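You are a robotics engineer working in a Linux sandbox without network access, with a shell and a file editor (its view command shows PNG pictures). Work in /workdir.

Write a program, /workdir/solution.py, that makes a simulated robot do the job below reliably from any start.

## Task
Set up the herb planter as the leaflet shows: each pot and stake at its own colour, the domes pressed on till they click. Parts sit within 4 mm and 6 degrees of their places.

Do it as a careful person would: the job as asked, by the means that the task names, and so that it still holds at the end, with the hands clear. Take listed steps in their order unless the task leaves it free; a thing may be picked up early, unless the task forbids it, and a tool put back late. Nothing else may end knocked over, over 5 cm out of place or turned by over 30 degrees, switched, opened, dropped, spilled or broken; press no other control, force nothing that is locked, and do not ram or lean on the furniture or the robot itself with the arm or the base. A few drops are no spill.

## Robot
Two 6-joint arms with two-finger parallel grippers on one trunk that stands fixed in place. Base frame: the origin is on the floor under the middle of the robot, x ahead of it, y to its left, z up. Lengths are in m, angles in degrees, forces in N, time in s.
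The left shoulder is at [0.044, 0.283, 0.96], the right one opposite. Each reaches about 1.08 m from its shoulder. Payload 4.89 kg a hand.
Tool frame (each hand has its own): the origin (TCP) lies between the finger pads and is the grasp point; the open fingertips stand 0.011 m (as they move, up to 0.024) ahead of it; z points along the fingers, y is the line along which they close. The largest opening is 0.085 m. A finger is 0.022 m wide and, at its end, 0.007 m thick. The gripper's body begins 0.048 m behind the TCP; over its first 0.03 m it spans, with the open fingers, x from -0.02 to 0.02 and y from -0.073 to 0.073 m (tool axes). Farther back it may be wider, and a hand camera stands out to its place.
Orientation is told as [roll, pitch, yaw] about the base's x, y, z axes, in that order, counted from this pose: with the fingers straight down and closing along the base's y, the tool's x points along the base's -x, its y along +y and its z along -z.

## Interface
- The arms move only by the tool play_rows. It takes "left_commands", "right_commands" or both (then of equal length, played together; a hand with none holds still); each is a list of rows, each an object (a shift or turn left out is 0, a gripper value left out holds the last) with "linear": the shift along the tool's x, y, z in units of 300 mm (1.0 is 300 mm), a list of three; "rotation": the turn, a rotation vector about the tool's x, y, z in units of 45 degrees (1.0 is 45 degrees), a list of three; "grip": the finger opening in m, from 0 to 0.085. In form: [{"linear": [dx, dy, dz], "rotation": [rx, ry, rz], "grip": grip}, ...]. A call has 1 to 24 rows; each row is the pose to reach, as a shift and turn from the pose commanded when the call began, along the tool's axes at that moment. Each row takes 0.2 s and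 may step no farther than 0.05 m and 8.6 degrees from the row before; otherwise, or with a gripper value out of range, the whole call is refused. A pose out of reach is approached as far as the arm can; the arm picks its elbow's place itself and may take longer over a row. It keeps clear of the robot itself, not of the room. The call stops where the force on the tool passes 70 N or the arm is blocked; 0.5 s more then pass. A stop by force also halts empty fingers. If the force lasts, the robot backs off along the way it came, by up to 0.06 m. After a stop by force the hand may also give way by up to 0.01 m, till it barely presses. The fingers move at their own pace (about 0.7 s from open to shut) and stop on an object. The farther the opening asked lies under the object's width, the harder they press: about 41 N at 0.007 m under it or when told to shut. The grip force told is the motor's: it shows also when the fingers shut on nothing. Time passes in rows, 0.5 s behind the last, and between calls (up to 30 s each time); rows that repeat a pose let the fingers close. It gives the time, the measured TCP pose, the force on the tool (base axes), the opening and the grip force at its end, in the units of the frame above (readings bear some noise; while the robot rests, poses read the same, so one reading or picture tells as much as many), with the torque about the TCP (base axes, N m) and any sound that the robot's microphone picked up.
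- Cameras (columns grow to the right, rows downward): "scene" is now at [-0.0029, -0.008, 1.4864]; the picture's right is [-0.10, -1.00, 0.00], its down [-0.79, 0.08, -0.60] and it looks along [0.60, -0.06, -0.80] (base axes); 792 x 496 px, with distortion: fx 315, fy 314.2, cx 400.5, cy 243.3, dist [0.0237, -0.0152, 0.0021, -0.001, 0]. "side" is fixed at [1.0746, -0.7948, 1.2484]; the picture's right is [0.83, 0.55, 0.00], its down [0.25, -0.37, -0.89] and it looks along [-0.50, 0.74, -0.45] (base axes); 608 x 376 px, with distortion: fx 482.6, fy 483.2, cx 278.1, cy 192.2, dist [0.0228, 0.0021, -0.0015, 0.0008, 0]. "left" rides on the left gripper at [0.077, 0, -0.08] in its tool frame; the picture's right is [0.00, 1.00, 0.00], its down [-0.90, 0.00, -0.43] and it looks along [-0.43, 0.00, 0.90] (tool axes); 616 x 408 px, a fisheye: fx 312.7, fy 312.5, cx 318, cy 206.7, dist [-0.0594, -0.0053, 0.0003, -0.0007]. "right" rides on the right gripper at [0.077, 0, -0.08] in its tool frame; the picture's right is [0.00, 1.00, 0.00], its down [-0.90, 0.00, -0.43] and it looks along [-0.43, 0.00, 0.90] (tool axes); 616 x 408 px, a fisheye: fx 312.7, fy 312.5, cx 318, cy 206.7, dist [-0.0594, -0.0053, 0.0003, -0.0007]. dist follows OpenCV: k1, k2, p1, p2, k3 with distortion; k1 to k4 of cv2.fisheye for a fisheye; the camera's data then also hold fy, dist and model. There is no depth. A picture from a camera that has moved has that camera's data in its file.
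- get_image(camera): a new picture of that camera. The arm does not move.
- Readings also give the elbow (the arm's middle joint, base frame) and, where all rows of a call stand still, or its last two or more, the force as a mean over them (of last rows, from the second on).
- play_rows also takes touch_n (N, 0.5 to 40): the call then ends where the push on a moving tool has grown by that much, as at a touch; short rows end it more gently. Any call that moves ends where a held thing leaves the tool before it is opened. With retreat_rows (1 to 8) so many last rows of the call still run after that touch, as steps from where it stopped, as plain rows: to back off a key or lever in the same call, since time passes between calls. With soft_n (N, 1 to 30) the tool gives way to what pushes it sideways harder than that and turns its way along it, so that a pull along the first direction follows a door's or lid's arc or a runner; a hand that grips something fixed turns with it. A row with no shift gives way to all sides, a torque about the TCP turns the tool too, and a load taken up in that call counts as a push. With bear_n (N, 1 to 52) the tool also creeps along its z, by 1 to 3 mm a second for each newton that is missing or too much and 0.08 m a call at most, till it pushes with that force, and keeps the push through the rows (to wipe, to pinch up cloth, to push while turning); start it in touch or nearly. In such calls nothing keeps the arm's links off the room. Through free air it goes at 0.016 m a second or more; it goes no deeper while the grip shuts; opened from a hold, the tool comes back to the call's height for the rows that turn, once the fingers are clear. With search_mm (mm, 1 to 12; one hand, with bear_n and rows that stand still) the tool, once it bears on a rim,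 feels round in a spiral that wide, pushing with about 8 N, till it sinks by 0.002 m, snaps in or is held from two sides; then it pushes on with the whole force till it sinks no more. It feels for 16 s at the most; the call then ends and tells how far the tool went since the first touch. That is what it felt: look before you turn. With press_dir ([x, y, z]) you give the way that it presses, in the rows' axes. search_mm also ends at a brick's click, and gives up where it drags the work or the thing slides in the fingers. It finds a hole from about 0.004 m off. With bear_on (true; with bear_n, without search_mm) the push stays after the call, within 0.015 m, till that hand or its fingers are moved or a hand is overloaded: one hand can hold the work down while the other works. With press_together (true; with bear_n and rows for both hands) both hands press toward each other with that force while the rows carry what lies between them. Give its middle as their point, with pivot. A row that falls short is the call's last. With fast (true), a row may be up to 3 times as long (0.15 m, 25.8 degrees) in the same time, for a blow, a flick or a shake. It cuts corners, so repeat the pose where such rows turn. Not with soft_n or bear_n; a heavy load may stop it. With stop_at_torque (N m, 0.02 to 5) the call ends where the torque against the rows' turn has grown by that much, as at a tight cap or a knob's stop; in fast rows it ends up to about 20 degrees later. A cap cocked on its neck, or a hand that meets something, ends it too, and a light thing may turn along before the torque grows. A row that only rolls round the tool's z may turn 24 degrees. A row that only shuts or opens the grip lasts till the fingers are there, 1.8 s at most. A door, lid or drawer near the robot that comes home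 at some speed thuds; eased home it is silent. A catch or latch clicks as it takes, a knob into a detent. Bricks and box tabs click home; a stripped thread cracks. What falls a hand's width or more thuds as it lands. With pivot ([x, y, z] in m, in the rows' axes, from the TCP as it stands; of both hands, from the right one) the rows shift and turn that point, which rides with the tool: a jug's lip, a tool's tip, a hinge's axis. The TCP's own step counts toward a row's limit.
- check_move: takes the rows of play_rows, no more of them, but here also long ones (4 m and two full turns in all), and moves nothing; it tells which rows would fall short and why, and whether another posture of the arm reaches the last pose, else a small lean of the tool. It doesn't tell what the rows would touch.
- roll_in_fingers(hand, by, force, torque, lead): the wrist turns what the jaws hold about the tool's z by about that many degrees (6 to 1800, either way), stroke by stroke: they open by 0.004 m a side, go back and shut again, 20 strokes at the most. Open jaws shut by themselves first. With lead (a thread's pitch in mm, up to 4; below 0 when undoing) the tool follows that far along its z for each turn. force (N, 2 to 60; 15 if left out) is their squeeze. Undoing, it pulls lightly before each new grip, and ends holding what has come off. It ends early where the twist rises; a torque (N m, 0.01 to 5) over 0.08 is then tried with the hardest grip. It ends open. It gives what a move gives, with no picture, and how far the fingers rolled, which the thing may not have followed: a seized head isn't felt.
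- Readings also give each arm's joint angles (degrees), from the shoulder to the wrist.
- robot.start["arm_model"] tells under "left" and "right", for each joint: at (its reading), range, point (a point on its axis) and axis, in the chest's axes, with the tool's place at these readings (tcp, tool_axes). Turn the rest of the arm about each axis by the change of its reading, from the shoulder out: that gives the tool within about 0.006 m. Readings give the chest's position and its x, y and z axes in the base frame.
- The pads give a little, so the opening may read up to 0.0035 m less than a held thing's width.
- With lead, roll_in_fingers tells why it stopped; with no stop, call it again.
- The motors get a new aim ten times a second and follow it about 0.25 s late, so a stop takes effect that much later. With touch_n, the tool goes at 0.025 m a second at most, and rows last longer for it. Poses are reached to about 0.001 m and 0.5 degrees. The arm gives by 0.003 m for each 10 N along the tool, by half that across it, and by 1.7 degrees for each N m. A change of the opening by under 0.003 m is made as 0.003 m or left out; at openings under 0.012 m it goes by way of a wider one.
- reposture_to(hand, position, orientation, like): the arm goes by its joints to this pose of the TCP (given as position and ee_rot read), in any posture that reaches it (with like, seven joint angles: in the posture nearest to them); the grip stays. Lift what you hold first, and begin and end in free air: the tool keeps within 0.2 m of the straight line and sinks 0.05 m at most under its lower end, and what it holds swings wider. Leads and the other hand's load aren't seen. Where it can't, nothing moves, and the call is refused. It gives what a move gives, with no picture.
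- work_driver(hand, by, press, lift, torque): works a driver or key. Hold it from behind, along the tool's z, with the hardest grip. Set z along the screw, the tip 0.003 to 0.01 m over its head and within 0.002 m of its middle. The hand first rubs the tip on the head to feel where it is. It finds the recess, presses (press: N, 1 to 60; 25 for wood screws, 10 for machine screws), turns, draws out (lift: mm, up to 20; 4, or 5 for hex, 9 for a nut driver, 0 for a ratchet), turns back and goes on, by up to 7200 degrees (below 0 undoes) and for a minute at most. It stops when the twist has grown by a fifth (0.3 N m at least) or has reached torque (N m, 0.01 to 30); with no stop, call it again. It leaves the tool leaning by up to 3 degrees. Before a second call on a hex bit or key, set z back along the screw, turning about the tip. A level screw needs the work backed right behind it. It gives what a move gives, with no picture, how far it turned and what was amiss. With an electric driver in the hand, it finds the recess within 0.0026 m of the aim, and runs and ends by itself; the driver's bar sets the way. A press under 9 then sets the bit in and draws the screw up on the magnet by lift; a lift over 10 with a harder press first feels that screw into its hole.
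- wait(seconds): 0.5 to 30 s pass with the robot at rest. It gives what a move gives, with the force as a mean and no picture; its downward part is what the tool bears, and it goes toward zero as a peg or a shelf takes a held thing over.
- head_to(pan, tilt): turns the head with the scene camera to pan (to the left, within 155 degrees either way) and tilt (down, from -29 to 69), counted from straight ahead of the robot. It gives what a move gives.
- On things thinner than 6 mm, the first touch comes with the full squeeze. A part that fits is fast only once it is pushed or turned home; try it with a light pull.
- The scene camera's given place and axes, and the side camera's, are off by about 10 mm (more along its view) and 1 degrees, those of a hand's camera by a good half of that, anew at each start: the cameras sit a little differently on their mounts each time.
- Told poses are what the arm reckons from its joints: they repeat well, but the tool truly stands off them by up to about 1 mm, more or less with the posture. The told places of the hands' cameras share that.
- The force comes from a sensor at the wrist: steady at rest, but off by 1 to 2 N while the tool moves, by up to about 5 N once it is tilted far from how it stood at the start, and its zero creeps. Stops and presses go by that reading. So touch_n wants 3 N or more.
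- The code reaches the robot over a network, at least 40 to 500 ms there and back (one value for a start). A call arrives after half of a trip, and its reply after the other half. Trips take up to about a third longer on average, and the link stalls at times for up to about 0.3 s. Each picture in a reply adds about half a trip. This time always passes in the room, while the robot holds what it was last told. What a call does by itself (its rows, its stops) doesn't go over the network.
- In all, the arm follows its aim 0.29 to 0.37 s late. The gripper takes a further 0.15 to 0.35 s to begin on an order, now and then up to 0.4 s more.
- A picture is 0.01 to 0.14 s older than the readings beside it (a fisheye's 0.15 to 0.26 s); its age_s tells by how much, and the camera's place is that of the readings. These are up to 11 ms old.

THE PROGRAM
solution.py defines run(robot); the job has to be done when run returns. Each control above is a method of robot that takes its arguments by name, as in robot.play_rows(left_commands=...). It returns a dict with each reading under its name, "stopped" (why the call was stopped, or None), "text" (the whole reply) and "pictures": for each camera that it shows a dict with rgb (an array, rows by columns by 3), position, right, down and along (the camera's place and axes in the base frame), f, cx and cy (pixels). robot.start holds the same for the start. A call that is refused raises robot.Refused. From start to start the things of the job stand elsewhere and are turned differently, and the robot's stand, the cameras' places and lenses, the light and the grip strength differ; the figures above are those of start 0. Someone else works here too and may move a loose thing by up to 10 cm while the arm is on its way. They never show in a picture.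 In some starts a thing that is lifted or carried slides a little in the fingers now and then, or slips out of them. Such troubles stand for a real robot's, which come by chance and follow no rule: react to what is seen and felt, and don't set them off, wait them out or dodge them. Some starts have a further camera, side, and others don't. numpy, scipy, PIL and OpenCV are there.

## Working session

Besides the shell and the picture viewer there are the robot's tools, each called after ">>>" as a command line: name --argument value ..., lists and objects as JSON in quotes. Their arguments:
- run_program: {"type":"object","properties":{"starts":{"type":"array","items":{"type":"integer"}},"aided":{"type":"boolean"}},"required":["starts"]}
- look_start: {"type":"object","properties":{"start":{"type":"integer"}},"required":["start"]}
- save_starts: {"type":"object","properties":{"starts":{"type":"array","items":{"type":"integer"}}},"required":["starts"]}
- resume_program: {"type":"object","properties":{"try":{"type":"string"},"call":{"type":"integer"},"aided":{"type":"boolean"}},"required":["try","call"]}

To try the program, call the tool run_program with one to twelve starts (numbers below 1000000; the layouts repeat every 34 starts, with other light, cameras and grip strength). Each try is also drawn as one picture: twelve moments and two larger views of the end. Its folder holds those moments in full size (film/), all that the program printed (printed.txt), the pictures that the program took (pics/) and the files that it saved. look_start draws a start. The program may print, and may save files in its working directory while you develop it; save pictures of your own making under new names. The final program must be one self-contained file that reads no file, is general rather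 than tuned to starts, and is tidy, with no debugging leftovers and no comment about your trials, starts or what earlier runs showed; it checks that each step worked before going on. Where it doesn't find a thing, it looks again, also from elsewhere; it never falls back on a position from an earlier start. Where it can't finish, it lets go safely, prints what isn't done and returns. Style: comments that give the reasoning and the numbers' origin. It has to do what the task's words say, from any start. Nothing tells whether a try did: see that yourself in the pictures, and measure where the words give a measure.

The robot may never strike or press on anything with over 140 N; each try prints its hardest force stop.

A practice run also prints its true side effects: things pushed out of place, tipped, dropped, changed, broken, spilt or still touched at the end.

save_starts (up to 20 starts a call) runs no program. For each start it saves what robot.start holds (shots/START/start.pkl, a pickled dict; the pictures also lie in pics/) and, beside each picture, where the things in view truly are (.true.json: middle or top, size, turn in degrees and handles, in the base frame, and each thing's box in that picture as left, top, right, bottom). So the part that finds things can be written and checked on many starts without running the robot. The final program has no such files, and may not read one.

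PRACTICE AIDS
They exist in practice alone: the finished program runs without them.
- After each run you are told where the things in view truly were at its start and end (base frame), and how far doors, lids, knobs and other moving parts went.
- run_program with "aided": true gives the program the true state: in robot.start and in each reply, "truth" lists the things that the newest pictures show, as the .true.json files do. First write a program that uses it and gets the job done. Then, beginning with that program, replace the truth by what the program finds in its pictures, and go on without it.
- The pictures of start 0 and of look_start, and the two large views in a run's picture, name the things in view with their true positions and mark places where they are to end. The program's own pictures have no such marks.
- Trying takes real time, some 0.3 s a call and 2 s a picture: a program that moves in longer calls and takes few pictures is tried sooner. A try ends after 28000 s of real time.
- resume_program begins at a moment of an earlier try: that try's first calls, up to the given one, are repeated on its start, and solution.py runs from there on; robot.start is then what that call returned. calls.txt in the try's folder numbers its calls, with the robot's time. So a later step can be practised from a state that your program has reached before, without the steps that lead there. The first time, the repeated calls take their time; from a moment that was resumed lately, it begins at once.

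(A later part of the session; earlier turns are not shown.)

View /workdir/v/a.png

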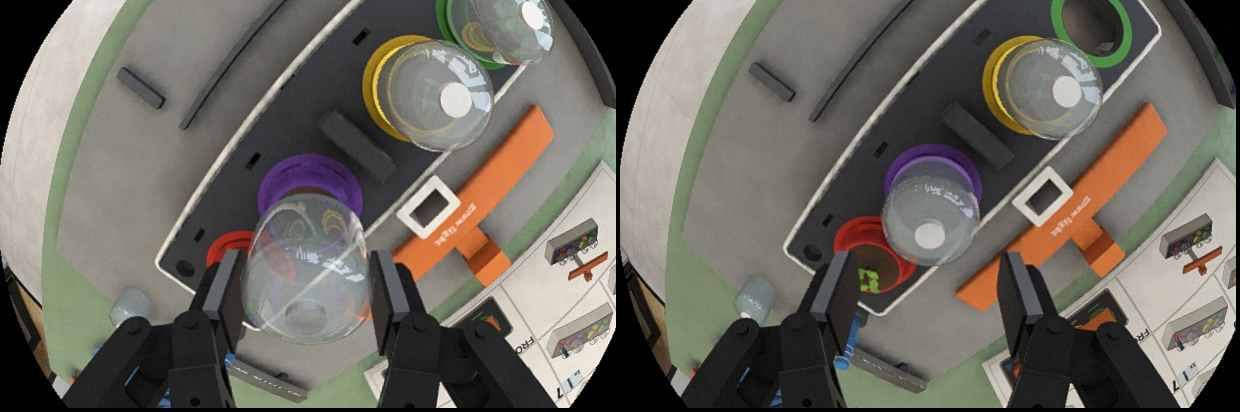

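```bash
cd /workdir && wc -l src/*.py && cat src/a_geom.py src/b_parts.py
```

```text
  164 src/a_geom.py
  208 src/b_parts.py
  337 src/c_vision.py
  189 src/d_arm.py
  669 src/e_job.py
   99 src/z_dev.py
 1666 total
"""Sets up the herb planter in the leaflet's order: deck, pots, domes, stakes, gauge, mast, lamp.

Lengths are in mm and angles in degrees; poses are 4x4 matrices. Only the Arm class talks to
the robot in its own units. The sizes of the parts were measured on the kit; where they lie is
found in the pictures each time.
"""
import collections
import contextlib
import dataclasses
import functools
import itertools

import cv2
import numpy as np
from scipy import ndimage
from scipy.spatial import ConvexHull, KDTree
from scipy.spatial.transform import Rotation

# ---------------------------------------------------------------------------------- geometry

X, Y, Z = np.eye(3)
norm, inv = np.linalg.norm, np.linalg.inv


def pose(position=(0, 0, 0), axes=np.eye(3)):
    T = np.eye(4)
    T[:3, :3], T[:3, 3] = axes, position
    return T


def shift(x=0, y=0, z=0):
    return pose((x, y, z))


def turn(axis, degrees=1.0):
    return pose(axes=Rotation.from_rotvec(np.multiply(axis, degrees), degrees=True).as_matrix())


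def step(six):
    """A small move, given as a shift and a rotation vector."""
    return pose(six[:3]) @ turn(six[3:])


def rotvec(T):
    return Rotation.from_matrix(T[:3, :3]).as_rotvec(degrees=True)


def apply(T, points):
    return np.asarray(points, float) @ T[:3, :3].T + T[:3, 3]


def unit(v):
    return v / (norm(v, axis=-1, keepdims=True) + 1e-12)


def angle(a, b):
    return np.degrees(np.arccos(np.clip(unit(a) @ unit(b), -1, 1)))


def heading(T):
    return np.degrees(np.arctan2(T[1, 0], T[0, 0]))


def level(T):
    """The same place and heading, standing upright."""
    return pose(T[:3, 3]) @ turn(Z, heading(T))


# The tool with its fingers straight down, closing along y; its camera is then on the -x side.
DOWN = turn(Y, 180)


class Solid:
    """A convex piece of a thing: its bounding planes, and its edges cut into short bits.

    tone is the direction in RGB in which the piece differs from what lies round it, if known.
    """

    def __init__(self, corners, tone=(0, 0, 0), flat=False):
        corners = np.array(corners, float)
        hull = ConvexHull(corners)
        normals = hull.equations[:, :3]
        self.planes, self.flat = np.unique(hull.equations.round(5), axis=0), flat
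        bits = []
        for face, neighbours in enumerate(hull.neighbors):
            for k, other in enumerate(neighbours):
                if other > face and normals[face] @ normals[other] < 0.9999:
                    a, b = corners[np.delete(hull.simplices[face], k)]
                    n = int(np.ceil(norm(b - a) / 6))
                    bits += [(a + (b - a) * (i + 0.5) / n, (b - a) / n, normals[face],
                              normals[other], tone) for i in range(n)]
        self.bits = np.array(bits, float)

    def distance(self, points):
        """Never more than the true distance of each point; below zero inside."""
        return (points @ self.planes[:, :3].T + self.planes[:, 3]).max(1)

    def hides(self, points, eye, grow):
        """Whether the solid, grown by so much, lies between each point and the eye."""
        outside = points @ self.planes[:, :3].T + self.planes[:, 3] - grow
        rate = (eye - points) @ self.planes[:, :3].T + 1e-9
        cross = -outside / rate
        enter = np.where(rate < 0, cross, 0).max(1).clip(0)
        return enter < np.where(rate > 0, cross, 1).min(1).clip(None, 1)


def box(xs, ys, zs, **look):
    return Solid(list(itertools.product(xs, ys, zs)), **look)


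def circle(r, x=0, y=0, z=0, sides=36):
    a = np.linspace(0, 2 * np.pi, sides, endpoint=False)
    r = r * (1 + (np.pi / sides) ** 2 / 4)  # edge middles and corners then err equally
    return np.c_[x + r * np.cos(a), y + r * np.sin(a), z + 0 * a]


def oblong(width, depth, x=0, y=0, z=0):
    return np.array([(x + i * width / 2, y + j * depth / 2, z) for i in (-1, 1) for j in (-1, 1)])


def lathe(profile, sides=36, **look):
    """A round piece from its (radius, height) pairs."""
    return Solid(np.concatenate([circle(r, z=z, sides=sides) for r, z in profile]), **look)


def mark(outline, tone):
    """A printed patch or the mouth of a hole: only its outline shows, and only from above."""
    return Solid(np.r_[outline, [outline.mean(0) - Z]], tone, flat=True)


class Shape:
    """A thing as it shows in pictures. Its bulk adds what is in the way but has no plain edges."""

    def __init__(self, *solids, more=None):
        self.bulk = Shape(*solids, more) if more else self
        self.solids = [s for s in solids if not s.flat]
        self.bits = np.concatenate([s.bits for s in solids])
        self.printed = np.concatenate([np.full(len(s.bits), s.flat) for s in solids])
        self.points = self.bits[:, 0]
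        self.cores = np.array([s.bits[:, 0].mean(0) for s in self.solids])
        self.centre = (self.points.min(0) + self.points.max(0)) / 2
        self.radius = norm(self.points - self.centre, axis=1).max()
        # How far it reaches from each of its axes, which tells how much a turn shows.
        self.spans = np.array([norm(np.cross(self.points - self.centre, a), axis=1).max() for a in (X, Y, Z)])

    def distance(self, points):
        return np.min([s.distance(points) for s in self.solids], 0)

    def hides(self, points, eye, grow):
        return np.any([s.hides(points, eye, grow) for s in self.solids], 0)

    def bottom(self, T):
        return apply(T, self.points)[:, 2].min()


def gap(a, Ta, b, Tb):
    """About how far two shapes are apart; below zero where they overlap."""
    a, b, move = a.bulk, b.bulk, inv(Tb) @ Ta
    if b.distance(apply(move, [a.centre]))[0] > a.radius + 10:
        return np.inf
    return min(b.distance(apply(move, np.r_[a.points[::2], a.cores])).min(),
               a.distance(apply(inv(move), b.points[::3])).min())


# ----------------------------------------------------------------------------------- the kit

def chroma(*rgb):
    return unit(np.array(rgb, float) - np.mean(rgb))


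LIGHT = unit(np.ones(3))
TONE = {"green": chroma(50, 140, 45), "yellow": chroma(225, 180, 35),
        "purple": chroma(110, 55, 160), "red": chroma(200, 45, 40),
        "blue": chroma(45, 110, 175), "orange": chroma(225, 110, 45)}

# Deck frame: the middle of its top, x along the rings, y away from the stakes' slots.
RING_X = {"green": -108, "yellow": -45, "purple": 45, "red": 108}
RING_Y, SLOT_Y, GAUGE_XY = 8, -33, (141, -28)
DECK = Shape(
    box((-155, 155), (-45, 45), (-10, 0), tone=-LIGHT),
    box((-6, 6), (-18, 26), (0, 18)),
    mark(circle(7.5, *GAUGE_XY, sides=16), -LIGHT),
    *[mark(oblong(11, 3.6, x, SLOT_Y), -LIGHT) for x in RING_X.values()],
    *[mark(circle(r, x, RING_Y), sign * TONE[colour])
      for colour, x in RING_X.items() for r, sign in ((30.5, 1), (23, -1))])

# Tank frame: the middle of its rim, y toward the mast's socket.
SOCKET_Y = 64.3
TANK = Shape(
    *[box((-159, 159), (47 * s, 50 * s), (-65, 0), tone=LIGHT) for s in (-1, 1)],
    *[box((156 * s, 159 * s), (-47, 47), (-65, 0), tone=LIGHT) for s in (-1, 1)],
    box((-17.25, 17.25), (50, SOCKET_Y + 14.25), (-65, 4), tone=LIGHT),
    mark(oblong(22.8, 14.8, 0, SOCKET_Y, 4), -LIGHT))
# The leaflet leans behind the kit; the hands keep out of this wedge (tank frame).
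LEAFLET = Shape(*[Solid([(x + dx, y, z) for dx in (0, 48) for y, z in ((235, -70), (350, 230), (400, -70))])
                  for x in range(-240, 240, 48)])

# The parts lie on the kit's board, which is so thick, or close beside it (tank frame).
BOARD = 11
AREA = box((-375, 530), (-240, 300), (-90, 100))
# Upright stakes and the gauge stand in holders, which hide their lowest 30 mm.
HOLDER = Shape(box((-13, 13), (-13, 13), (-1, 29.5)))


# The other parts' frames: the middle of the foot, z up as the part stands in the planter.
def pot_shape(tone):
    seedling = lathe([(15, 52), (15, 70)], sides=12)
    return Shape(lathe([(17, 0), (22.5, 36)], tone=tone), lathe([(26, 36), (26, 40)], tone=tone),
                 lathe([(22, 40), (22, 52.8)], tone=tone), mark(circle(19.5, z=53), -tone),
                 more=seedling)


def stake_shape(tone):
    stem = np.r_[oblong(2.5, 3), oblong(10, 3, z=7.5), oblong(10, 3, z=30)]
    return Shape(Solid(stem, tone), box((-15, 15), (-1.5, 1.5), (30, 56), tone=tone))


DOME = Shape(lathe([(25.5, 0), (25.6, 31), (24.7, 36.5), (21.3, 40.3), (15, 42)]),
             lathe([(6.8, 41), (6.8, 46.9)], sides=12), mark(circle(7, z=47), LIGHT))
GAUGE = Shape(lathe([(7, 0), (7, 89)], sides=20, tone=TONE["blue"]),
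              lathe([(9.5, 55), (9.5, 59)], sides=20, tone=TONE["blue"]))
MAST = Shape(box((-11, 11), (-7, 7), (0, 200)))
LAMP = Shape(box((-17, 17), (-13, 13), (0, 34), tone=TONE["orange"]),
             box((-14, 14), (-38, -13), (0, 12), tone=TONE["orange"]),
             box((-135, 135), (-74.7, -36.7), (0, 12), tone=TONE["orange"]))


# ------------------------------------------------------------------------------- the gripper

def fingertip(opening):
    """How far the tips stand ahead of the TCP: 11 mm open, 24 mm shut, on 57.5 mm links."""
    return np.sqrt(57.5 ** 2 - (opening / 2 - 5.5) ** 2) - 33


@functools.lru_cache(None)
def gripper(opening):
    """The gripper's shape in the tool frame: its body, fingers and links."""
    pad, tip, span = opening / 2, fingertip(opening), min(73, 64 + opening / 7)
    solids = [box((-20, 20), (-span, span), (-90, -48))]
    finger = [(0, 0), (7, 0), (13.5, 8), (13.5, 38), (0, 38)]  # (off the pad, behind the tip)
    link = [(0, 36), (14, 24), (32, 40), (span - pad, tip + 48), (12 - pad, tip + 48)]
    for side in (-1, 1):
        for outline, half in ((finger, 11), (link, 19)):
            solids.append(Solid([(x, side * (pad + y), tip - z)
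                                 for x in (-half, half) for y, z in outline]))
    return Shape(*solids)


@functools.lru_cache(None)
def hand(opening):
    """The gripper with the wrist and the camera's bracket behind it."""
    return Shape(*gripper(opening).solids, lathe([(40, -200), (40, -85)], sides=12),
                 box((-55, 98), (-25, 25), (-125, -82)))


# ------------------------------------------------------------------------------- the parts

Grasp = collections.namedtuple("Grasp", "tool width squeeze cost")


def grasps(point, width, closings, leans, below=None, give=85, cost=0):
    """Tool poses in a part's frame, aimed at a point. They close along the part's y turned by a
    closing, to give mm under the width. The fingers (22 mm wide) reach 9 mm past the point,
    or else so far that their lowest corner is so many mm below it."""
    found = []
    for lean, closing in itertools.product(leans, closings):
        sin, cos = abs(np.sin(np.radians(lean))), np.cos(np.radians(lean))
        bite = 9 if below is None else (below - 11 * sin) / cos
        tool = (shift(*point) @ turn(Z, closing) @ turn(Y, lean) @ DOWN
                @ shift(z=bite - fingertip(width)))
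        found.append(Grasp(tool, width, max(0, width - give), cost + 0.2 * abs(lean)))
    return found


@dataclasses.dataclass(eq=False)
class Part:
    name: str
    shape: Shape
    cue: str                 # what it stands out by in a picture
    rest: np.ndarray         # how it lies in the kit, from the board's top
    cuts: tuple              # heights over the board at which its outline is plain
    tilt: float              # how far it may lean from that
    base: "Part" = None      # what it goes into
    seat: np.ndarray = None  # its place in the base's frame
    depth: float = 0         # its way from the first possible touch to the seat
    hover: float = 0         # a height over the seat from which its foot and the hole both show
    play: tuple = ()         # how far off along x and y it still finds the hole
    grasps: list = ()
    twins: tuple = (np.eye(4),)  # the turns that leave it looking the same
    stands: tuple = ()       # turns about its x at which it can be set down for a new grip
    holder: bool = False     # whether it comes standing in a holder
    pose: np.ndarray = None  # None while it is held or missing
    last: np.ndarray = None  # where it was last known to be
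    views: list = ()         # the views that show it at that pose
    strayed: bool = False    # whether it may lie any way round
    clicked: bool = False
    placed: bool = False
    tries: int = 0

    @property
    def centre(self):
        return apply(self.pose, self.shape.centre)

    @property
    def goal(self):
        return self.base.pose @ self.seat

    @property
    def lift(self):
        """How far it has to rise before it is free to go sideways."""
        return 36 if self.holder else 12

    def lose(self):
        if self.pose is not None:
            self.last = self.centre
        self.pose, self.placed = None, False


ROUND = tuple(turn(Z, a) for a in range(0, 360, 10))
BAR = tuple(end @ turn(Z, a) for end in (np.eye(4), shift(z=200) @ turn(X, 180)) for a in (0, 180))


def make_parts():
    """The tank, then the parts in the order of the leaflet.

    Each has its usual grasps first. Those at 45 degrees and more are for a part that lies on
    its side: taken so, it stands upright with the hand leaning as far the other way. Pots,
    domes and stakes are light plastic and get a mild grip, 3 mm under their width.
    """
    flat, over = np.eye(4), (45, -45, 90, -90, 135, -135, 180)
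    tank = Part("tank", TANK, "light", shift(z=65), (63,), 0.1)
    deck = Part("deck", DECK, "dark", shift(z=18), (16,), 0.2, tank, shift(z=1), 9, 25, (1, 2),
                grasps((0, 2, 10), 12, (90, 270), range(-30, 31, 15), 7))
    pots = [Part(f"{colour} pot", pot_shape(TONE[colour]), colour, flat, (39,), 3,
                 deck, shift(x, RING_Y, -36), 36, 50, (1, 1),
                 grasps((0, 0, 47), 44, (0,), (0, -15, 15), 5.5, give=3)
                 + grasps((0, 0, 38), 52, (0,), over, give=3), ROUND, (0, 76))
            for colour, x in RING_X.items()]
    # A dome has to pass over the seedling, 30 mm above the pot's flange.
    domes = [Part(f"dome for the {colour} pot", DOME, "light", flat, (45,), 10,
                  deck, shift(x, RING_Y, 4.5), 12, 43, (1, 1),
                  grasps((0, 0, 26), 50, (0,), range(-45, 46, 15), 11, give=3)
                  + grasps((0, 0, 18), 50, (0,), over, give=3), ROUND, (0, 90))
             for colour, x in RING_X.items()]
    # Held by their edges, the stakes leave the fingers room beside the domes. In a leaning
    # hand they tip a little at each touch. A lying one is pinched with the fingers' corners.
    by_edges = (grasps((0, 0, 47), 30, (90, 270), (0,), 8, give=3)
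                + grasps((0, 0, 47), 30, (90, 270), (-15, 15, -30, 30), 8, give=3, cost=10))
    for below, cost in ((2.2, 12), (1, 22), (0, 32)):
        by_edges += grasps((0, 0, 37), 30, (90, 270), (-45, 45), below, give=3, cost=cost)
    stakes = [Part(f"{colour} stake", stake_shape(TONE[colour]), colour, flat, (40, 50), 1,
                   deck, shift(x, SLOT_Y, -30), 30, 42, (3, 0.35), by_edges, holder=True)
              for colour, x in RING_X.items()]
    gauge = Part("gauge", GAUGE, "blue", flat, (40, 86), 1,
                 deck, shift(*GAUGE_XY, -55), 55, 67, (0.45, 0.45),
                 grasps((0, 0, 82), 14, (0,), range(-30, 31, 15), 8)
                 + grasps((0, 0, 74), 14, (0,), (-45, 45), 6, cost=5), ROUND, holder=True)
    # On its rests the mast lies 8 mm over the board, which lets the fingers reach deeper.
    mast = Part("mast", MAST, "dark", shift(z=15) @ turn(X, 90), (8, 22), 0.3,
                tank, shift(0, SOCKET_Y, -35), 39, 60, (0.4, 0.4),
                grasps((0, 0, 135), 22, (90,), (-45,), 11.5)
                + grasps((0, 0, 135), 22, (90,), (-45,), 6, cost=8)
                + grasps((0, 0, 135), 14, (0,), (-45,), 9, cost=8), BAR)
    # Closing across the bar, the flat pads carry the lamp's overhang.
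    lamp = Part("lamp", LAMP, "orange", flat, (10,), 0.5, mast, shift(z=169), 31, 80, (0.4, 0.4),
                grasps((0, 0, 25), 26, (0, 180), range(-30, 31, 15), 11)
                + grasps((0, 0, 22), 34, (90, 270), range(-30, 31, 15), 12, cost=8)
                + grasps((0, 0, 20), 34, (90, 270), over, cost=8), stands=(0, 90))
    lamp.grasps = [g for g in lamp.grasps if gap(gripper(g.width + 16), g.tool, LAMP, flat) > 1]
    return [tank, deck, *pots, *domes, *stakes, gauge, mast, lamp]
```

```bash
cd /workdir && cat src/c_vision.py
```

```text
# ------------------------------------------------------------------------------------ seeing

def balanced(rgb):
    """Takes out the colour cast, judged by the pixels that are grey or white under some light."""
    some = rgb[::6, ::6].reshape(-1, 3)
    red, green, blue = some.T
    grey = ((abs(2 * green - red - blue) < 0.15 * green) & (abs(red - blue) < 0.4 * green)
            & (green > 80) & (some.max(1) < 250))
    return rgb / np.median(some[grey] / green[grey, None], 0) if grey.sum() > 100 else rgb


class View:
    """A picture with its camera. A hand camera's pose is corrected by its arm's mount."""

    def __init__(self, picture, arm=None, opening=85):
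        self.rgb = balanced(picture["rgb"].astype(np.float32))
        axes = np.c_[picture["right"], picture["down"], picture["along"]]
        self.told = pose(np.multiply(picture["position"], 1000),
                         Rotation.from_matrix(axes).as_matrix())
        self.focal = np.array([picture["f"], picture.get("fy", picture["f"])])
        self.middle = np.array([picture["cx"], picture["cy"]])
        self.dist = np.r_[picture.get("dist", []), np.zeros(5)]
        self.fisheye = picture.get("model") == "fisheye"
        self.arm, self.opening = arm, int(round(opening))

    @property
    def camera(self):
        return self.told @ self.arm.mount if self.arm else self.told

    def pixels(self, q):
        """The pixels of points that are given in the camera's frame (OpenCV's lens models)."""
        k = self.dist
        if self.fisheye:
            r = np.hypot(q[..., 0], q[..., 1]) + 1e-9
            t = np.arctan2(r, q[..., 2]).clip(0, 1.4)  # farther out the lens model folds back
            xy = q[..., :2] * (t * np.polyval([k[3], k[2], k[1], k[0], 1], t * t) / r)[..., None]
        else:
            x, y = np.moveaxis(q[..., :2] / q[..., 2:].clip(1), -1, 0).clip(-2, 2)
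            r2 = x * x + y * y
            g = np.polyval([k[4], k[1], k[0], 1], r2)
            xy = np.stack([x * g + 2 * k[2] * x * y + k[3] * (r2 + 2 * x * x),
                           y * g + k[2] * (r2 + 2 * y * y) + 2 * k[3] * x * y], -1)
        return xy * self.focal + self.middle

    def project(self, points):
        return self.pixels(apply(inv(self.camera), points))

    def inside(self, px):
        ok = ((px > 4) & (px < np.array(self.rgb.shape[1::-1]) - 5)).all(-1)
        # A fisheye's picture goes dark about 305 px from its middle.
        return ok & (norm(px - self.middle, axis=-1) < 295) if self.fisheye else ok

    def sample(self, px, blur=0):
        rgb = cv2.GaussianBlur(self.rgb, (0, 0), blur) if blur else self.rgb
        grid = px.reshape(len(px), -1, 2).astype(np.float32)
        out = cv2.remap(rgb, grid, None, cv2.INTER_LINEAR, borderMode=cv2.BORDER_REPLICATE)
        return out.reshape(px.shape[:-1] + (3,))

    def sees(self, points, others=()):
        """Whether points are in the picture and not behind the fingers or the other things."""
        ok = self.inside(self.project(points))
        if self.arm:
            others = [*others, (gripper(self.opening), self.told @ inv(CAMERA))]
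        eye = self.camera[:3, 3]
        for shape, T in others:
            back = inv(T)
            ok[ok] = ~shape.hides(apply(back, points[ok]), apply(back, eye), 1.0)
        return ok


# The hand camera in the tool frame, as the robot tells it.
CAMERA = shift(77, 0, -79.5) @ turn(Y, -25.48) @ turn(Z, 90)


def outline(view, shape, T, others):
    """The bits of a shape's edges that should show in a view, and their kinds: 2 for marks,
    1 for the outline against the background, and 0 for creases and edges before the thing's
    own body, which may be faint."""
    eye = apply(inv(T), view.camera[:3, 3])
    middle, _, n1, n2, _ = shape.bits.transpose(1, 0, 2)
    front1, front2 = (((eye - middle) * n).sum(1) > 0 for n in (n1, n2))
    keep = (front1 != front2) | front1 & ((n1 * n2).sum(1) < 0.5)
    keep[keep] = ~shape.hides(middle[keep], eye, -0.2)
    keep[keep] = view.sees(apply(T, middle[keep]), others)
    beside = (middle + unit(n1 + n2) / 2)[keep]
    plain = (front1 != front2)[keep] & (shape.printed[keep] | ~shape.hides(beside, 2 * beside - eye, 0))
    bits = shape.bits[keep]
    bits[~plain, 4] = 0
    return bits, plain * (1 + shape.printed[keep])


def edge_peaks(view, bits, T, reach):
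    """Looks across each bit for colour steps. Gives its outward normal in the picture, the
    offsets and strengths (0 to 1) of the strongest steps, and its weight (less under 6 px)."""
    middle, along, n1, n2, tone = bits.transpose(1, 0, 2)
    px = view.project(apply(T, middle))
    along = view.project(apply(T, middle + along / 2)) - view.project(apply(T, middle - along / 2))
    normal = unit(along)[:, ::-1] * (1, -1)
    outward = view.project(apply(T, middle + unit(n1 + n2) * 0.1)) - px
    normal *= np.where((normal * outward).sum(1) < 0, -1, 1)[:, None]
    offsets = np.arange(-reach - 2, reach + 2.1, 0.5)
    lines = px[:, None] + offsets[:, None] * normal[:, None]
    profile = np.mean([view.sample(lines + along[:, None] * f) for f in (-.4, -.2, 0, .2, .4)], 0)
    slope = 2 * ndimage.gaussian_filter1d(profile, 1.5, axis=1, order=1, mode="nearest")
    slope = np.where(tone.any(1)[:, None], -(slope * tone[:, None]).sum(2), norm(slope, axis=2))
    slope *= 150 / (profile.mean((1, 2)) + 30)[:, None]  # steps count alike in light and shade
    before, here, after = slope[:, 3:-5], slope[:, 4:-4], slope[:, 5:-3]
    height = np.where((here > before) & (here >= after), here - 1, 0).clip(0)  # 1: the grain
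    exact = offsets[4:-4] + (after - before) / (4 * (2 * here - before - after).clip(1e-6))
    best = np.argsort(-height, 1)[:, :2 + int(reach) // 4]
    height, exact = (np.take_along_axis(a, best, 1) for a in (height, exact))
    return normal, exact.clip(-reach, reach), height / (height + 6), (norm(along, axis=1) / 6).clip(0, 1)


class Fit:
    """Moves a shape till its edges lie on the colour steps in the views.

    spread tells how far the guess may be off, along and about the axes of the frame pivot.
    Unless toned, any colour step counts, as it has to for a pot on a ring of its own colour.
    With mount_spread the camera's mount is fitted as well. The results are pose, mount,
    length (how many bits of edge should show), share (how much of that is there, 0 to 1),
    quality (stricter: outline and marks both have to be there) and support (the quality in
    each view).
    """

    SWELL = 0.4  # px by which blur and glare may shift all of an outline outward or inward

    def __init__(self, views, shape, guess, spread, pivot=None, others=(), toned=True,
                 mount_spread=(0,) * 6):
        self.views, self.shape, self.guess = views, shape, guess
        self.others, self.toned = others, toned
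        self.pivot = guess @ pose(shape.centre) if pivot is None else pivot
        spread = np.r_[spread, mount_spread]
        self.basis = np.diag(spread)[spread > 0]
        x = np.zeros(len(self.basis))
        for wide in (True, False, False):
            x = self.improve(x, wide)
        self.pose, self.mount = self.placed(x)

    def placed(self, x):
        move = x @ self.basis
        return self.pivot @ step(move[:6]) @ inv(self.pivot) @ self.guess, step(move[6:])

    def improve(self, x, wide):
        places = [self.placed(x + d) for d in np.r_[[0 * x], np.eye(len(x)) * 0.01]]
        rows = []
        for k, view in enumerate(self.views):
            poses = [view.camera @ inv(view.camera @ mount) @ T for T, mount in places]
            bits, kind = outline(view, self.shape, poses[0], self.others)
            bits[:, 4] *= self.toned
            if len(bits) > 2:
                px = np.array([view.project(apply(T, bits[:, 0])) for T in poses])
                rows.append(((px[1:] - px[0]) / 0.01, k, bits, kind, poses[0]))
        self.length, self.share, self.quality, self.support = 0, 0, 0, np.zeros(len(self.views))
        if not rows:
            return x
        # The first search reaches as far as twice the spread carries the edges.
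        carry = np.median(np.concatenate([norm(row[0], axis=0).max(1) for row in rows]))
        reach = np.clip(2 * carry, 4, 40).round() if wide else 3
        found = []
        for motion, k, bits, kind, T in rows:
            normal, offset, strength, size = edge_peaks(self.views[k], bits, T, reach)
            found.append((np.c_[(motion * normal).sum(2).T, self.SWELL * (kind > 0)], offset,
                          strength * size[:, None], size, kind, np.full(len(bits), k)))
        J, offset, strength, size, kind, index = map(np.concatenate, zip(*found))
        # Each try is drawn toward the steps near it, by a pull that narrows to 0.7 px.
        x = np.r_[x, 0]
        tries = np.random.default_rng(0).normal(size=(64 if wide else 1, len(x)))
        tries[0] = 0
        for width in np.geomspace(max(reach / 5, 1.2), 0.7, 12 if wide else 6):
            near = strength * np.exp(-0.5 * ((offset - (tries @ J.T)[..., None]) / width) ** 2)
            weight, target = near.max(2), offset[np.arange(len(J)), near.argmax(2)]
            weight /= 2 * width ** 2
            A = (J.T * weight[:, None]) @ J + np.eye(len(x))
            tries = np.linalg.solve(A, ((weight * target) @ J - x)[..., None])[..., 0]
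        match = near.max(2)
        best = np.argmax(match.sum(1) - ((x + tries) ** 2).sum(1))

        def rate(chosen):
            groups = [chosen & (kind == k) for k in (1, 2)]
            shares = [match[best, g].sum() / size[g].sum() for g in groups if size[g].sum() > 3]
            return np.prod(shares) ** (1 / len(shares)) if shares else 0

        # Three more bits that count as missing keep a few lucky ones from proving anything.
        self.length = size[kind > 0].sum()
        self.share = match[best, kind > 0].sum() / (self.length + 3)
        self.quality = rate(index >= 0)
        self.support = np.array([rate(index == k) for k in range(len(self.views))])
        return (x + tries[best])[:-1]


CELL = 3  # mm; about one pixel of the head camera on the table


def cue(rgb, name):
    """How much each colour looks like the name: one of TONE, "light" or "dark"."""
    if name not in TONE:
        return np.log(rgb.min(-1).clip(110)) if name == "light" else -np.log(rgb[..., 1:].mean(-1) + 10)
    likeness = unit(rgb - rgb.mean(-1, keepdims=True)) @ np.array(list(TONE.values())).T
    hue = (likeness.argmax(-1) == list(TONE).index(name)) & (likeness.max(-1) > 0.9)
    return hue * ((np.ptp(rgb, axis=-1) / (rgb.max(-1) + 10) - 0.3) / 0.2).clip(0, 1)


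def level_grid(centre, half):
    line = np.arange(-(half // CELL), half // CELL + 1) * CELL
    return np.stack(np.meshgrid(line, line, [0], indexing="ij"), -1)[:, :, 0] + centre


def cue_map(views, name, grid, others=()):
    """The views' mean cue on a level grid. Only things at that height line up in all views."""
    total, count = np.zeros((2,) + grid.shape[:2])
    coarse = grid[::4, ::4]
    for view in views:
        seen = view.sees(coarse.reshape(-1, 3), others).reshape(coarse.shape[:2])
        seen = np.kron(ndimage.binary_erosion(seen), np.ones((4, 4)))[:len(grid), :len(grid)]
        # Steep, near views count most: in them a thing hides little beside it.
        way = view.camera[:3, 3] - grid
        weight = seen * (way[..., 2].clip(0) / (way ** 2).sum(-1)) ** 4
        total += weight * cue(view.sample(view.project(grid)), name)
        count += weight
    if count.any():
        total = np.where(count > 0, total / count.clip(1e-30), total.sum() / count.sum())
    return total.astype(np.float32)


def peaks(score, count, apart):
    tops = np.argwhere(score == ndimage.maximum_filter(score, 2 * apart // CELL + 1))
    return [tuple(p) for p in tops[np.argsort(-score[tuple(tops.T)])[:count]]]


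def spot_deck(view, centre, half):
    """Finds the row of four coloured rings. Its length in the picture gives its height."""
    grid = level_grid(centre, half)
    ring = (abs(norm(level_grid(0, 36), axis=-1) - 27) < 7).astype(np.float32)
    maps = {colour: cv2.filter2D(cue_map([view], colour, grid), -1, ring / ring.sum())
            for colour in RING_X}
    best, found = 0.1, None  # a ring fills about half of its band
    for green, red in itertools.product(peaks(maps["green"], 8, 30), peaks(maps["red"], 8, 30)):
        row = np.subtract(red, green) / (RING_X["red"] - RING_X["green"])
        middle, scale = np.add(red, green) / 2, 1 / (CELL * norm(row) + 1e-9)
        score = min(maps[c][tuple(np.round(middle + x * row).astype(int))]
                    for c, x in RING_X.items())
        if score > best and 0.75 < scale < 1.3:
            eye = view.camera[:3, 3]
            place = eye + scale * ((grid[green] + grid[red]) / 2 - eye)
            best, found = score, (pose(place) @ turn(Z, np.degrees(np.arctan2(row[1], row[0])))
                                  @ shift(y=-RING_Y))
    return found


def spot(views, shape, name, rest, heights, headings, centre, half, others):
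    """Likely poses of a shape that lies as in rest, turned to one of the headings: where its
    level cut stands out from the band round it on all its long sides. Seen aslant, an upright
    thing smears out to opposite sides at its lowest and highest cut; what is left is its own."""
    grids = [level_grid((*centre[:2], height), half) for height in heights]
    seen = np.min([cue_map(views, name, grid, others) for grid in grids], 0)
    patch = level_grid(Z * np.mean(heights), shape.radius + 15)
    rest = shift(*-apply(rest, shape.centre)[:2]) @ rest
    scores = []
    for yaw in headings:
        inside = shape.distance(apply(inv(turn(Z, yaw) @ rest), patch.reshape(-1, 3))) < 1.5
        inside = inside.reshape(patch.shape[:2])
        away, nearest = ndimage.distance_transform_edt(~ndimage.binary_fill_holes(inside), CELL,
                                                       return_indices=True)
        dx, dy = np.indices(inside.shape) - nearest
        side = np.round((np.degrees(np.arctan2(dy, dx)) - yaw) / 90) % 4
        bands = [(away > 4) & (away < 13) & (side == k) for k in range(4)]
        scores.append(np.min([cv2.filter2D(seen, -1, inside / inside.sum() - band / band.sum())
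                              for band in bands if band.sum() > 0.1 * np.sum(bands)], 0))
    score, which = np.max(scores, 0), np.argmax(scores, 0)
    return [(score[p], shift(*grids[0][p][:2]) @ turn(Z, headings[which[p]]) @ rest)
            for p in peaks(score, 200, 18) if score[p] > 0.05]


@functools.lru_cache(None)
def silhouettes(shape):
    """The shape's outline from 600 directions, each as 32 points with their outward normals."""
    k = np.arange(600) + 0.5
    height, around = 1 - k / 300, k * np.pi * (3 - np.sqrt(5))  # evenly spread by the golden angle
    ways = np.c_[np.sqrt(1 - height ** 2)[:, None] * np.c_[np.cos(around), np.sin(around)], height]
    table = []
    for way in ways:
        middle, along, n1, n2, _ = shape.bits[~shape.printed].transpose(1, 0, 2)
        across = np.cross(along, way)
        across *= np.sign((across * (n1 + n2)).sum(1))[:, None]
        keep = (n1 @ way > 0) != (n2 @ way > 0)
        keep[keep] = ~shape.hides((middle + unit(across) - 500 * way)[keep], 1e5 * way, 0)
        run = np.cumsum(norm(across, axis=1) * keep)
        chosen = np.searchsorted(run, (np.arange(32) + 0.5) / 32 * run[-1])
        table.append((middle[chosen], unit(across[chosen])))
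    return KDTree(ways), np.array(table, np.float32)


def contrast(view, shape, tone, axes, places, reach):
    """For many poses at once: how much the colours so many mm inside and outside of the
    shape's outline differ (toward the tone, if there is one), from -1 to 1."""
    ways, table = silhouettes(shape)
    eyes = np.einsum("nij,ni->nj", axes, view.camera[:3, 3] - places) - shape.centre
    points, outward = (table[ways.query(unit(eyes))[1]] @ axes[:, None].swapaxes(2, 3)).swapaxes(0, 1)
    px = [view.project(points + side * reach * outward + places[:, None]) for side in (-1, 1)]
    inner, outer = (view.sample(p, 0.7 * reach) for p in px)  # a millimetre is about a pixel
    change = (inner - outer) * 150 / ((inner + outer).mean(2, keepdims=True) / 2 + 30)
    change = change @ tone if tone.any() else norm(change, axis=2)
    return (view.inside(px[0]) * change / (abs(change) + 15)).mean(1)


def swarm(views, shape, name, spots, floor):
    """Likely poses of a shape that may lie any way round, with its middle near one of the spots.
    Random poses are strewn where the cue stands out; the best are bred on while the blur narrows."""
    rng, size, weight = np.random.default_rng(0), min(shape.spans.min(), 22), 0
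    for view in views:
        near, far = (ndimage.gaussian_filter(cue(view.rgb, name), r) for r in (size / 2, 2 * size))
        weight += ndimage.map_coordinates((near - far).clip(0, 0.2), view.project(spots).T[::-1], order=0)
    weight = (weight / len(views) + 0.02) ** 2
    centres = rng.choice(spots, 30000, p=weight / weight.sum()) + rng.normal(0, 3, (30000, 3))
    turns, spots = Rotation.random(len(centres), random_state=0), KDTree(spots)
    tone = TONE.get(name, LIGHT * (name == "light"))
    for families, reach in zip(np.geomspace(200, 16, 20).astype(int), np.geomspace(5, 1.2, 20)):
        axes = turns.as_matrix()
        places = centres - axes @ shape.centre
        lowest = places[:, 2] + (axes[:, 2] @ shape.points[::5].T).min(1)
        score = np.mean([contrast(view, shape, tone, axes, places, reach) for view in views], 0)
        score -= 0.03 * ((floor - lowest).clip(0) + (spots.query(centres)[0] - 8).clip(0))
        # Poses that are like a better one, or near it, make room for rivals.
        traits, best = np.c_[centres, axes[:, :, 2] * shape.spans[0]], []
        for _ in range(families):
            best.append(score.argmax())
            score -= norm(traits - traits[best[-1]], axis=1) < 12
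            score -= 0.02 * (norm(centres - centres[best[-1]], axis=1) < 30)
        parents = np.repeat(best, 20)
        noise = rng.normal(size=(len(parents), 6)) * rng.uniform(0.2, 1.2, (len(parents), 1)) * reach
        noise[::20] = 0
        centres = centres[parents] + noise[:, :3]
        turns = turns[parents] * Rotation.from_rotvec(noise[:, 3:] / shape.spans)
    return [pose(places[k], axes[k]) for k in best]
```

```bash
cd /workdir && cat src/d_arm.py
```

```text
# ------------------------------------------------------------------------------------ moving

class Trouble(Exception):
    """A step didn't work out, and may be tried again."""


class Lost(Exception):
    """Trying again is of no use."""


def raised(T, by):
    return shift(z=by) @ T


class Arm:
    """One arm with its gripper and camera."""

    def __init__(self, robot, side):
        self.robot, self.side = robot, side
        self.mount = np.eye(4)
        self.heard_snap = False
        self.barred = []  # tool poses that turned out to be blocked
        self.read(robot.start)
        model = robot.start["arm_model"][side]
        used = [0, 1, 3, 4, 5, 6]  # the model's third joint is a dummy
        chest = pose(np.multiply(robot.start["chest position"], 1000),
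                     np.transpose(robot.start["chest axes"]))
        self.zero, self.limits = np.array(model["at"])[used], np.array(model["range"])[used]
        self.pivots = apply(chest, np.multiply(model["point"], 1000)[used])
        self.axes = unit(np.array(model["axis"])[used] @ chest[:3, :3].T)
        self.rest = chest @ pose(np.multiply(model["tcp"], 1000), np.transpose(model["tool_axes"]))

    def read(self, reply):
        side = self.side
        axes = Rotation.from_euler("xyz", reply[side + "_ee_rot"], degrees=True).as_matrix()
        self.tool = pose(np.multiply(reply[side + "_position"], 1000), axes) @ DOWN
        self.opening = 1000 * reply[side + "_opening"]
        self.force = np.array(reply[side + "_contact_force"])
        self.joints = np.delete(reply[side + "_joint angles"], 2)
        self.heard_snap |= any(line.startswith("heard") and "snap" in line
                               for line in reply["text"].splitlines())

    def forward(self, joints):
        """For rows of joint angles: the tool's poses, and the joints' places and axes."""
        T = np.tile(np.eye(4), (len(joints), 1, 1))
        places, axes = [], []
        for pivot, axis, change in zip(self.pivots, self.axes, (joints - self.zero).T):
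            places.append(T[:, :3, :3] @ pivot + T[:, :3, 3])
            axes.append(T[:, :3, :3] @ axis)
            link = np.tile(np.eye(4), (len(joints), 1, 1))
            link[:, :3, :3] = Rotation.from_rotvec(np.outer(change, axis), degrees=True).as_matrix()
            link[:, :3, 3] = pivot - link[:, :3, :3] @ pivot
            T = T @ link
        return T @ self.rest, np.stack(places, 1), np.stack(axes, 1)

    def solve(self, poses):
        """Joint angles for tool poses, elbow up and hand down, and which of them are usable."""
        poses = np.array(poses)
        out = poses[:, :2, 3] - self.pivots[0, :2]
        q = np.tile([0.0, 10, 90, 100, 90, 0], (len(poses), 1))
        # The arms are mirror images; each hand stands some 14 degrees inside its arm's plane.
        way = np.sign(self.axes[0, 2])
        q[:, 0] = way * np.degrees(np.arctan2(out[:, 1], out[:, 0])) - 14
        q[:, 5] = q[:, 0] - way * np.degrees(np.arctan2(-poses[:, 0, 1], poses[:, 1, 1]))
        for _ in range(20):
            T, places, axes = self.forward(q)
            twist = Rotation.from_matrix(poses[:, :3, :3] @ T[:, :3, :3].transpose(0, 2, 1))
            # 300 mm, the hand's length, makes turns comparable with shifts.
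            error = np.c_[poses[:, :3, 3] - T[:, :3, 3], 300 * twist.as_rotvec()]
            J = np.concatenate([np.cross(axes, T[:, None, :3, 3] - places), 300 * axes], 2)
            change = np.linalg.solve(J @ J.transpose(0, 2, 1) + 100 * np.eye(6), J @ error[..., None])
            q += np.degrees(change[..., 0]).clip(-25, 25)
            q[:, 2] = q[:, 2].clip(*self.limits[2])
        q[:, 5] = (q[:, 5] + 180) % 360 - 180
        usable = ((q > self.limits[:, 0] + 6) & (q < self.limits[:, 1] - 6)).all(1)
        return q, usable & (norm(error, axis=1) < 1) & (abs(q[:, 4] - 90) < 60)

    def strain(self, poses):
        """What speaks against these tool poses: infinite out of reach, else little where the
        elbow is neither stretched nor folded and the wrist is near the middle of its roll."""
        poses = np.array(poses)
        q, usable = self.solve(poses)
        cost = 0.2 * (abs(q[:, 2] - 85) - 40).clip(0) + 0.02 * abs(q[:, 5])
        cost += 0.6 * (-q[:, 1] - 12).clip(0)  # no camera sees where an elbow swings back to
        # The other arm parks at 45 degrees; hand and wrist stay 400 mm before its plane.
        other = self.pivots[0] * (1, -1, 1)
        for points in (poses[:, :3, 3], poses[:, :3, 3] - 240 * poses[:, :3, 2]):
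            usable &= (points - other) @ unit(X + Y * np.sign(self.pivots[0, 1])) > 400
        for T in self.barred:
            apart = norm((poses - T)[:, :3, 3], axis=1) / 60 + norm((poses - T)[:, :3, :3], axis=(1, 2))
            cost += np.where(apart < 0.15, np.inf, 20 * (1 - apart).clip(0))
        return np.where(usable, cost, np.inf)

    def links(self, tool):
        """Points along the forearm and the wrist; their housings reach 65 mm from these."""
        places = self.forward(self.solve([tool])[0])[1][0]
        return np.concatenate([np.linspace(a, b, 8) for a, b in zip(places[2:], places[3:])])

    def route(self, start, goal, pace):
        """Poses on the straight way between two, pace mm or a quarter as many degrees apart.
        The tool turns as it would with the joints moving evenly, so that the wrist never runs
        into the end of its roll."""
        q = self.solve([start, goal])[0]
        rough = self.forward(np.linspace(*q, 13))[0]
        turned = max(norm(rotvec(inv(a) @ b)) for a, b in zip(rough, rough[1:])) * 12
        n = int(max(norm((goal - start)[:3, 3]), 4.4 * turned) / pace) + 2
        poses = self.forward(np.linspace(*q, n))[0]
        poses[:, :3, 3] = np.linspace(start[:3, 3], goal[:3, 3], n)
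        return [start, *poses[1:-1], goal]

    def rows(self, poses, grip=None):
        fingers = {} if grip is None else {"grip": float(np.clip(grip, 0, 85)) / 1000}
        rows, spin = [], np.zeros(3)
        for T in inv(self.tool) @ np.array(poses):
            # Past half a turn the rotation vector has to grow on instead of flipping over.
            spin = min(rotvec(T), rotvec(T) - 360 * unit(rotvec(T)), key=lambda r: norm(r - spin))
            rows.append({"linear": (T[:3, 3] / 300).tolist(), "rotation": (spin / 45).tolist(), **fingers})
        return {self.side + "_commands": rows}

    def can(self, *goals):
        """Asks the robot whether the arm gets to one or two poses in turn, each from above."""
        poses = []
        for start, goal in zip((self.tool, *goals), goals):
            poses += [*self.route(raised(start, 60), raised(goal, 60), 200), goal]
        try:
            return "fall short" not in self.robot.check_move(**self.rows(poses))["text"]
        except self.robot.Refused:
            return False

    def play(self, poses, grip=None, **options):
        """Plays tool poses as rows. Gives why it stopped early, or None."""
        for first in range(0, len(poses), 24):
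            try:
                reply = self.robot.play_rows(**self.rows(poses[first:first + 24], grip), **options)
            except self.robot.Refused as refusal:
                return str(refusal)
            self.read(reply)
            if reply["stopped"] or "out of reach" in reply["text"]:
                return reply["stopped"] or "out of reach"
        return None

    def move(self, *waypoints, pace=40, settle=0, **options):
        """Goes straight from pose to pose, pace mm and at most 7.5 degrees a row."""
        poses, last = [], self.tool
        for T in waypoints:
            leg = inv(last) @ T
            six = np.r_[leg[:3, 3], rotvec(leg)]
            n = int(max(norm(six[:3]) / pace, norm(six[3:]) / 7.5)) + 1
            poses += [last @ step(six * k / n) for k in range(1, n + 1)]
            last = T
        return self.play(poses + [last] * settle, **options)

    def go(self, *waypoints, **options):
        """A move through free air. If it is blocked, the hand goes back the way it came."""
        def apart(T):
            return norm((T - self.tool)[:3, 3]) + 2 * norm(rotvec(inv(T) @ self.tool))

        way = [self.tool, *waypoints]
        why = self.move(*waypoints, **options)
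        if why and "left the tool" in why:
            raise Trouble("the part slipped out of the fingers")
        if why or apart(way[-1]) > 15:
            self.barred.append(way[-1])
            self.move(*way[max(0, np.argmin([apart(T) for T in way]) - 1)::-1], pace=20)
            raise Trouble(f"the {self.side} arm was held up")

    def feel(self, goal, force=4):
        """Moves gently till it touches (3 mm rows; 4 N is just over the sensor's drift).
        Gives how far it stayed short of the goal."""
        self.move(goal, pace=3, touch_n=force)
        return norm((self.tool - goal)[:3, 3])

    def grip(self, opening):
        self.play([self.tool], grip=opening)

    def holds(self, grasp):
        # The pads give by up to 3.5 mm; empty fingers shut to the opening asked.
        return max(grasp.width - 4, grasp.squeeze + 1) < self.opening < grasp.width + 3

    def release(self, opening):
        """Opens just so far and draws the fingers straight back."""
        self.grip(opening)
        self.move(self.tool @ shift(z=-60), pace=15, settle=3)

    def look(self):
        picture = self.robot.get_image(camera=self.side)["pictures"][self.side]
        return View(picture, self, self.opening)
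```

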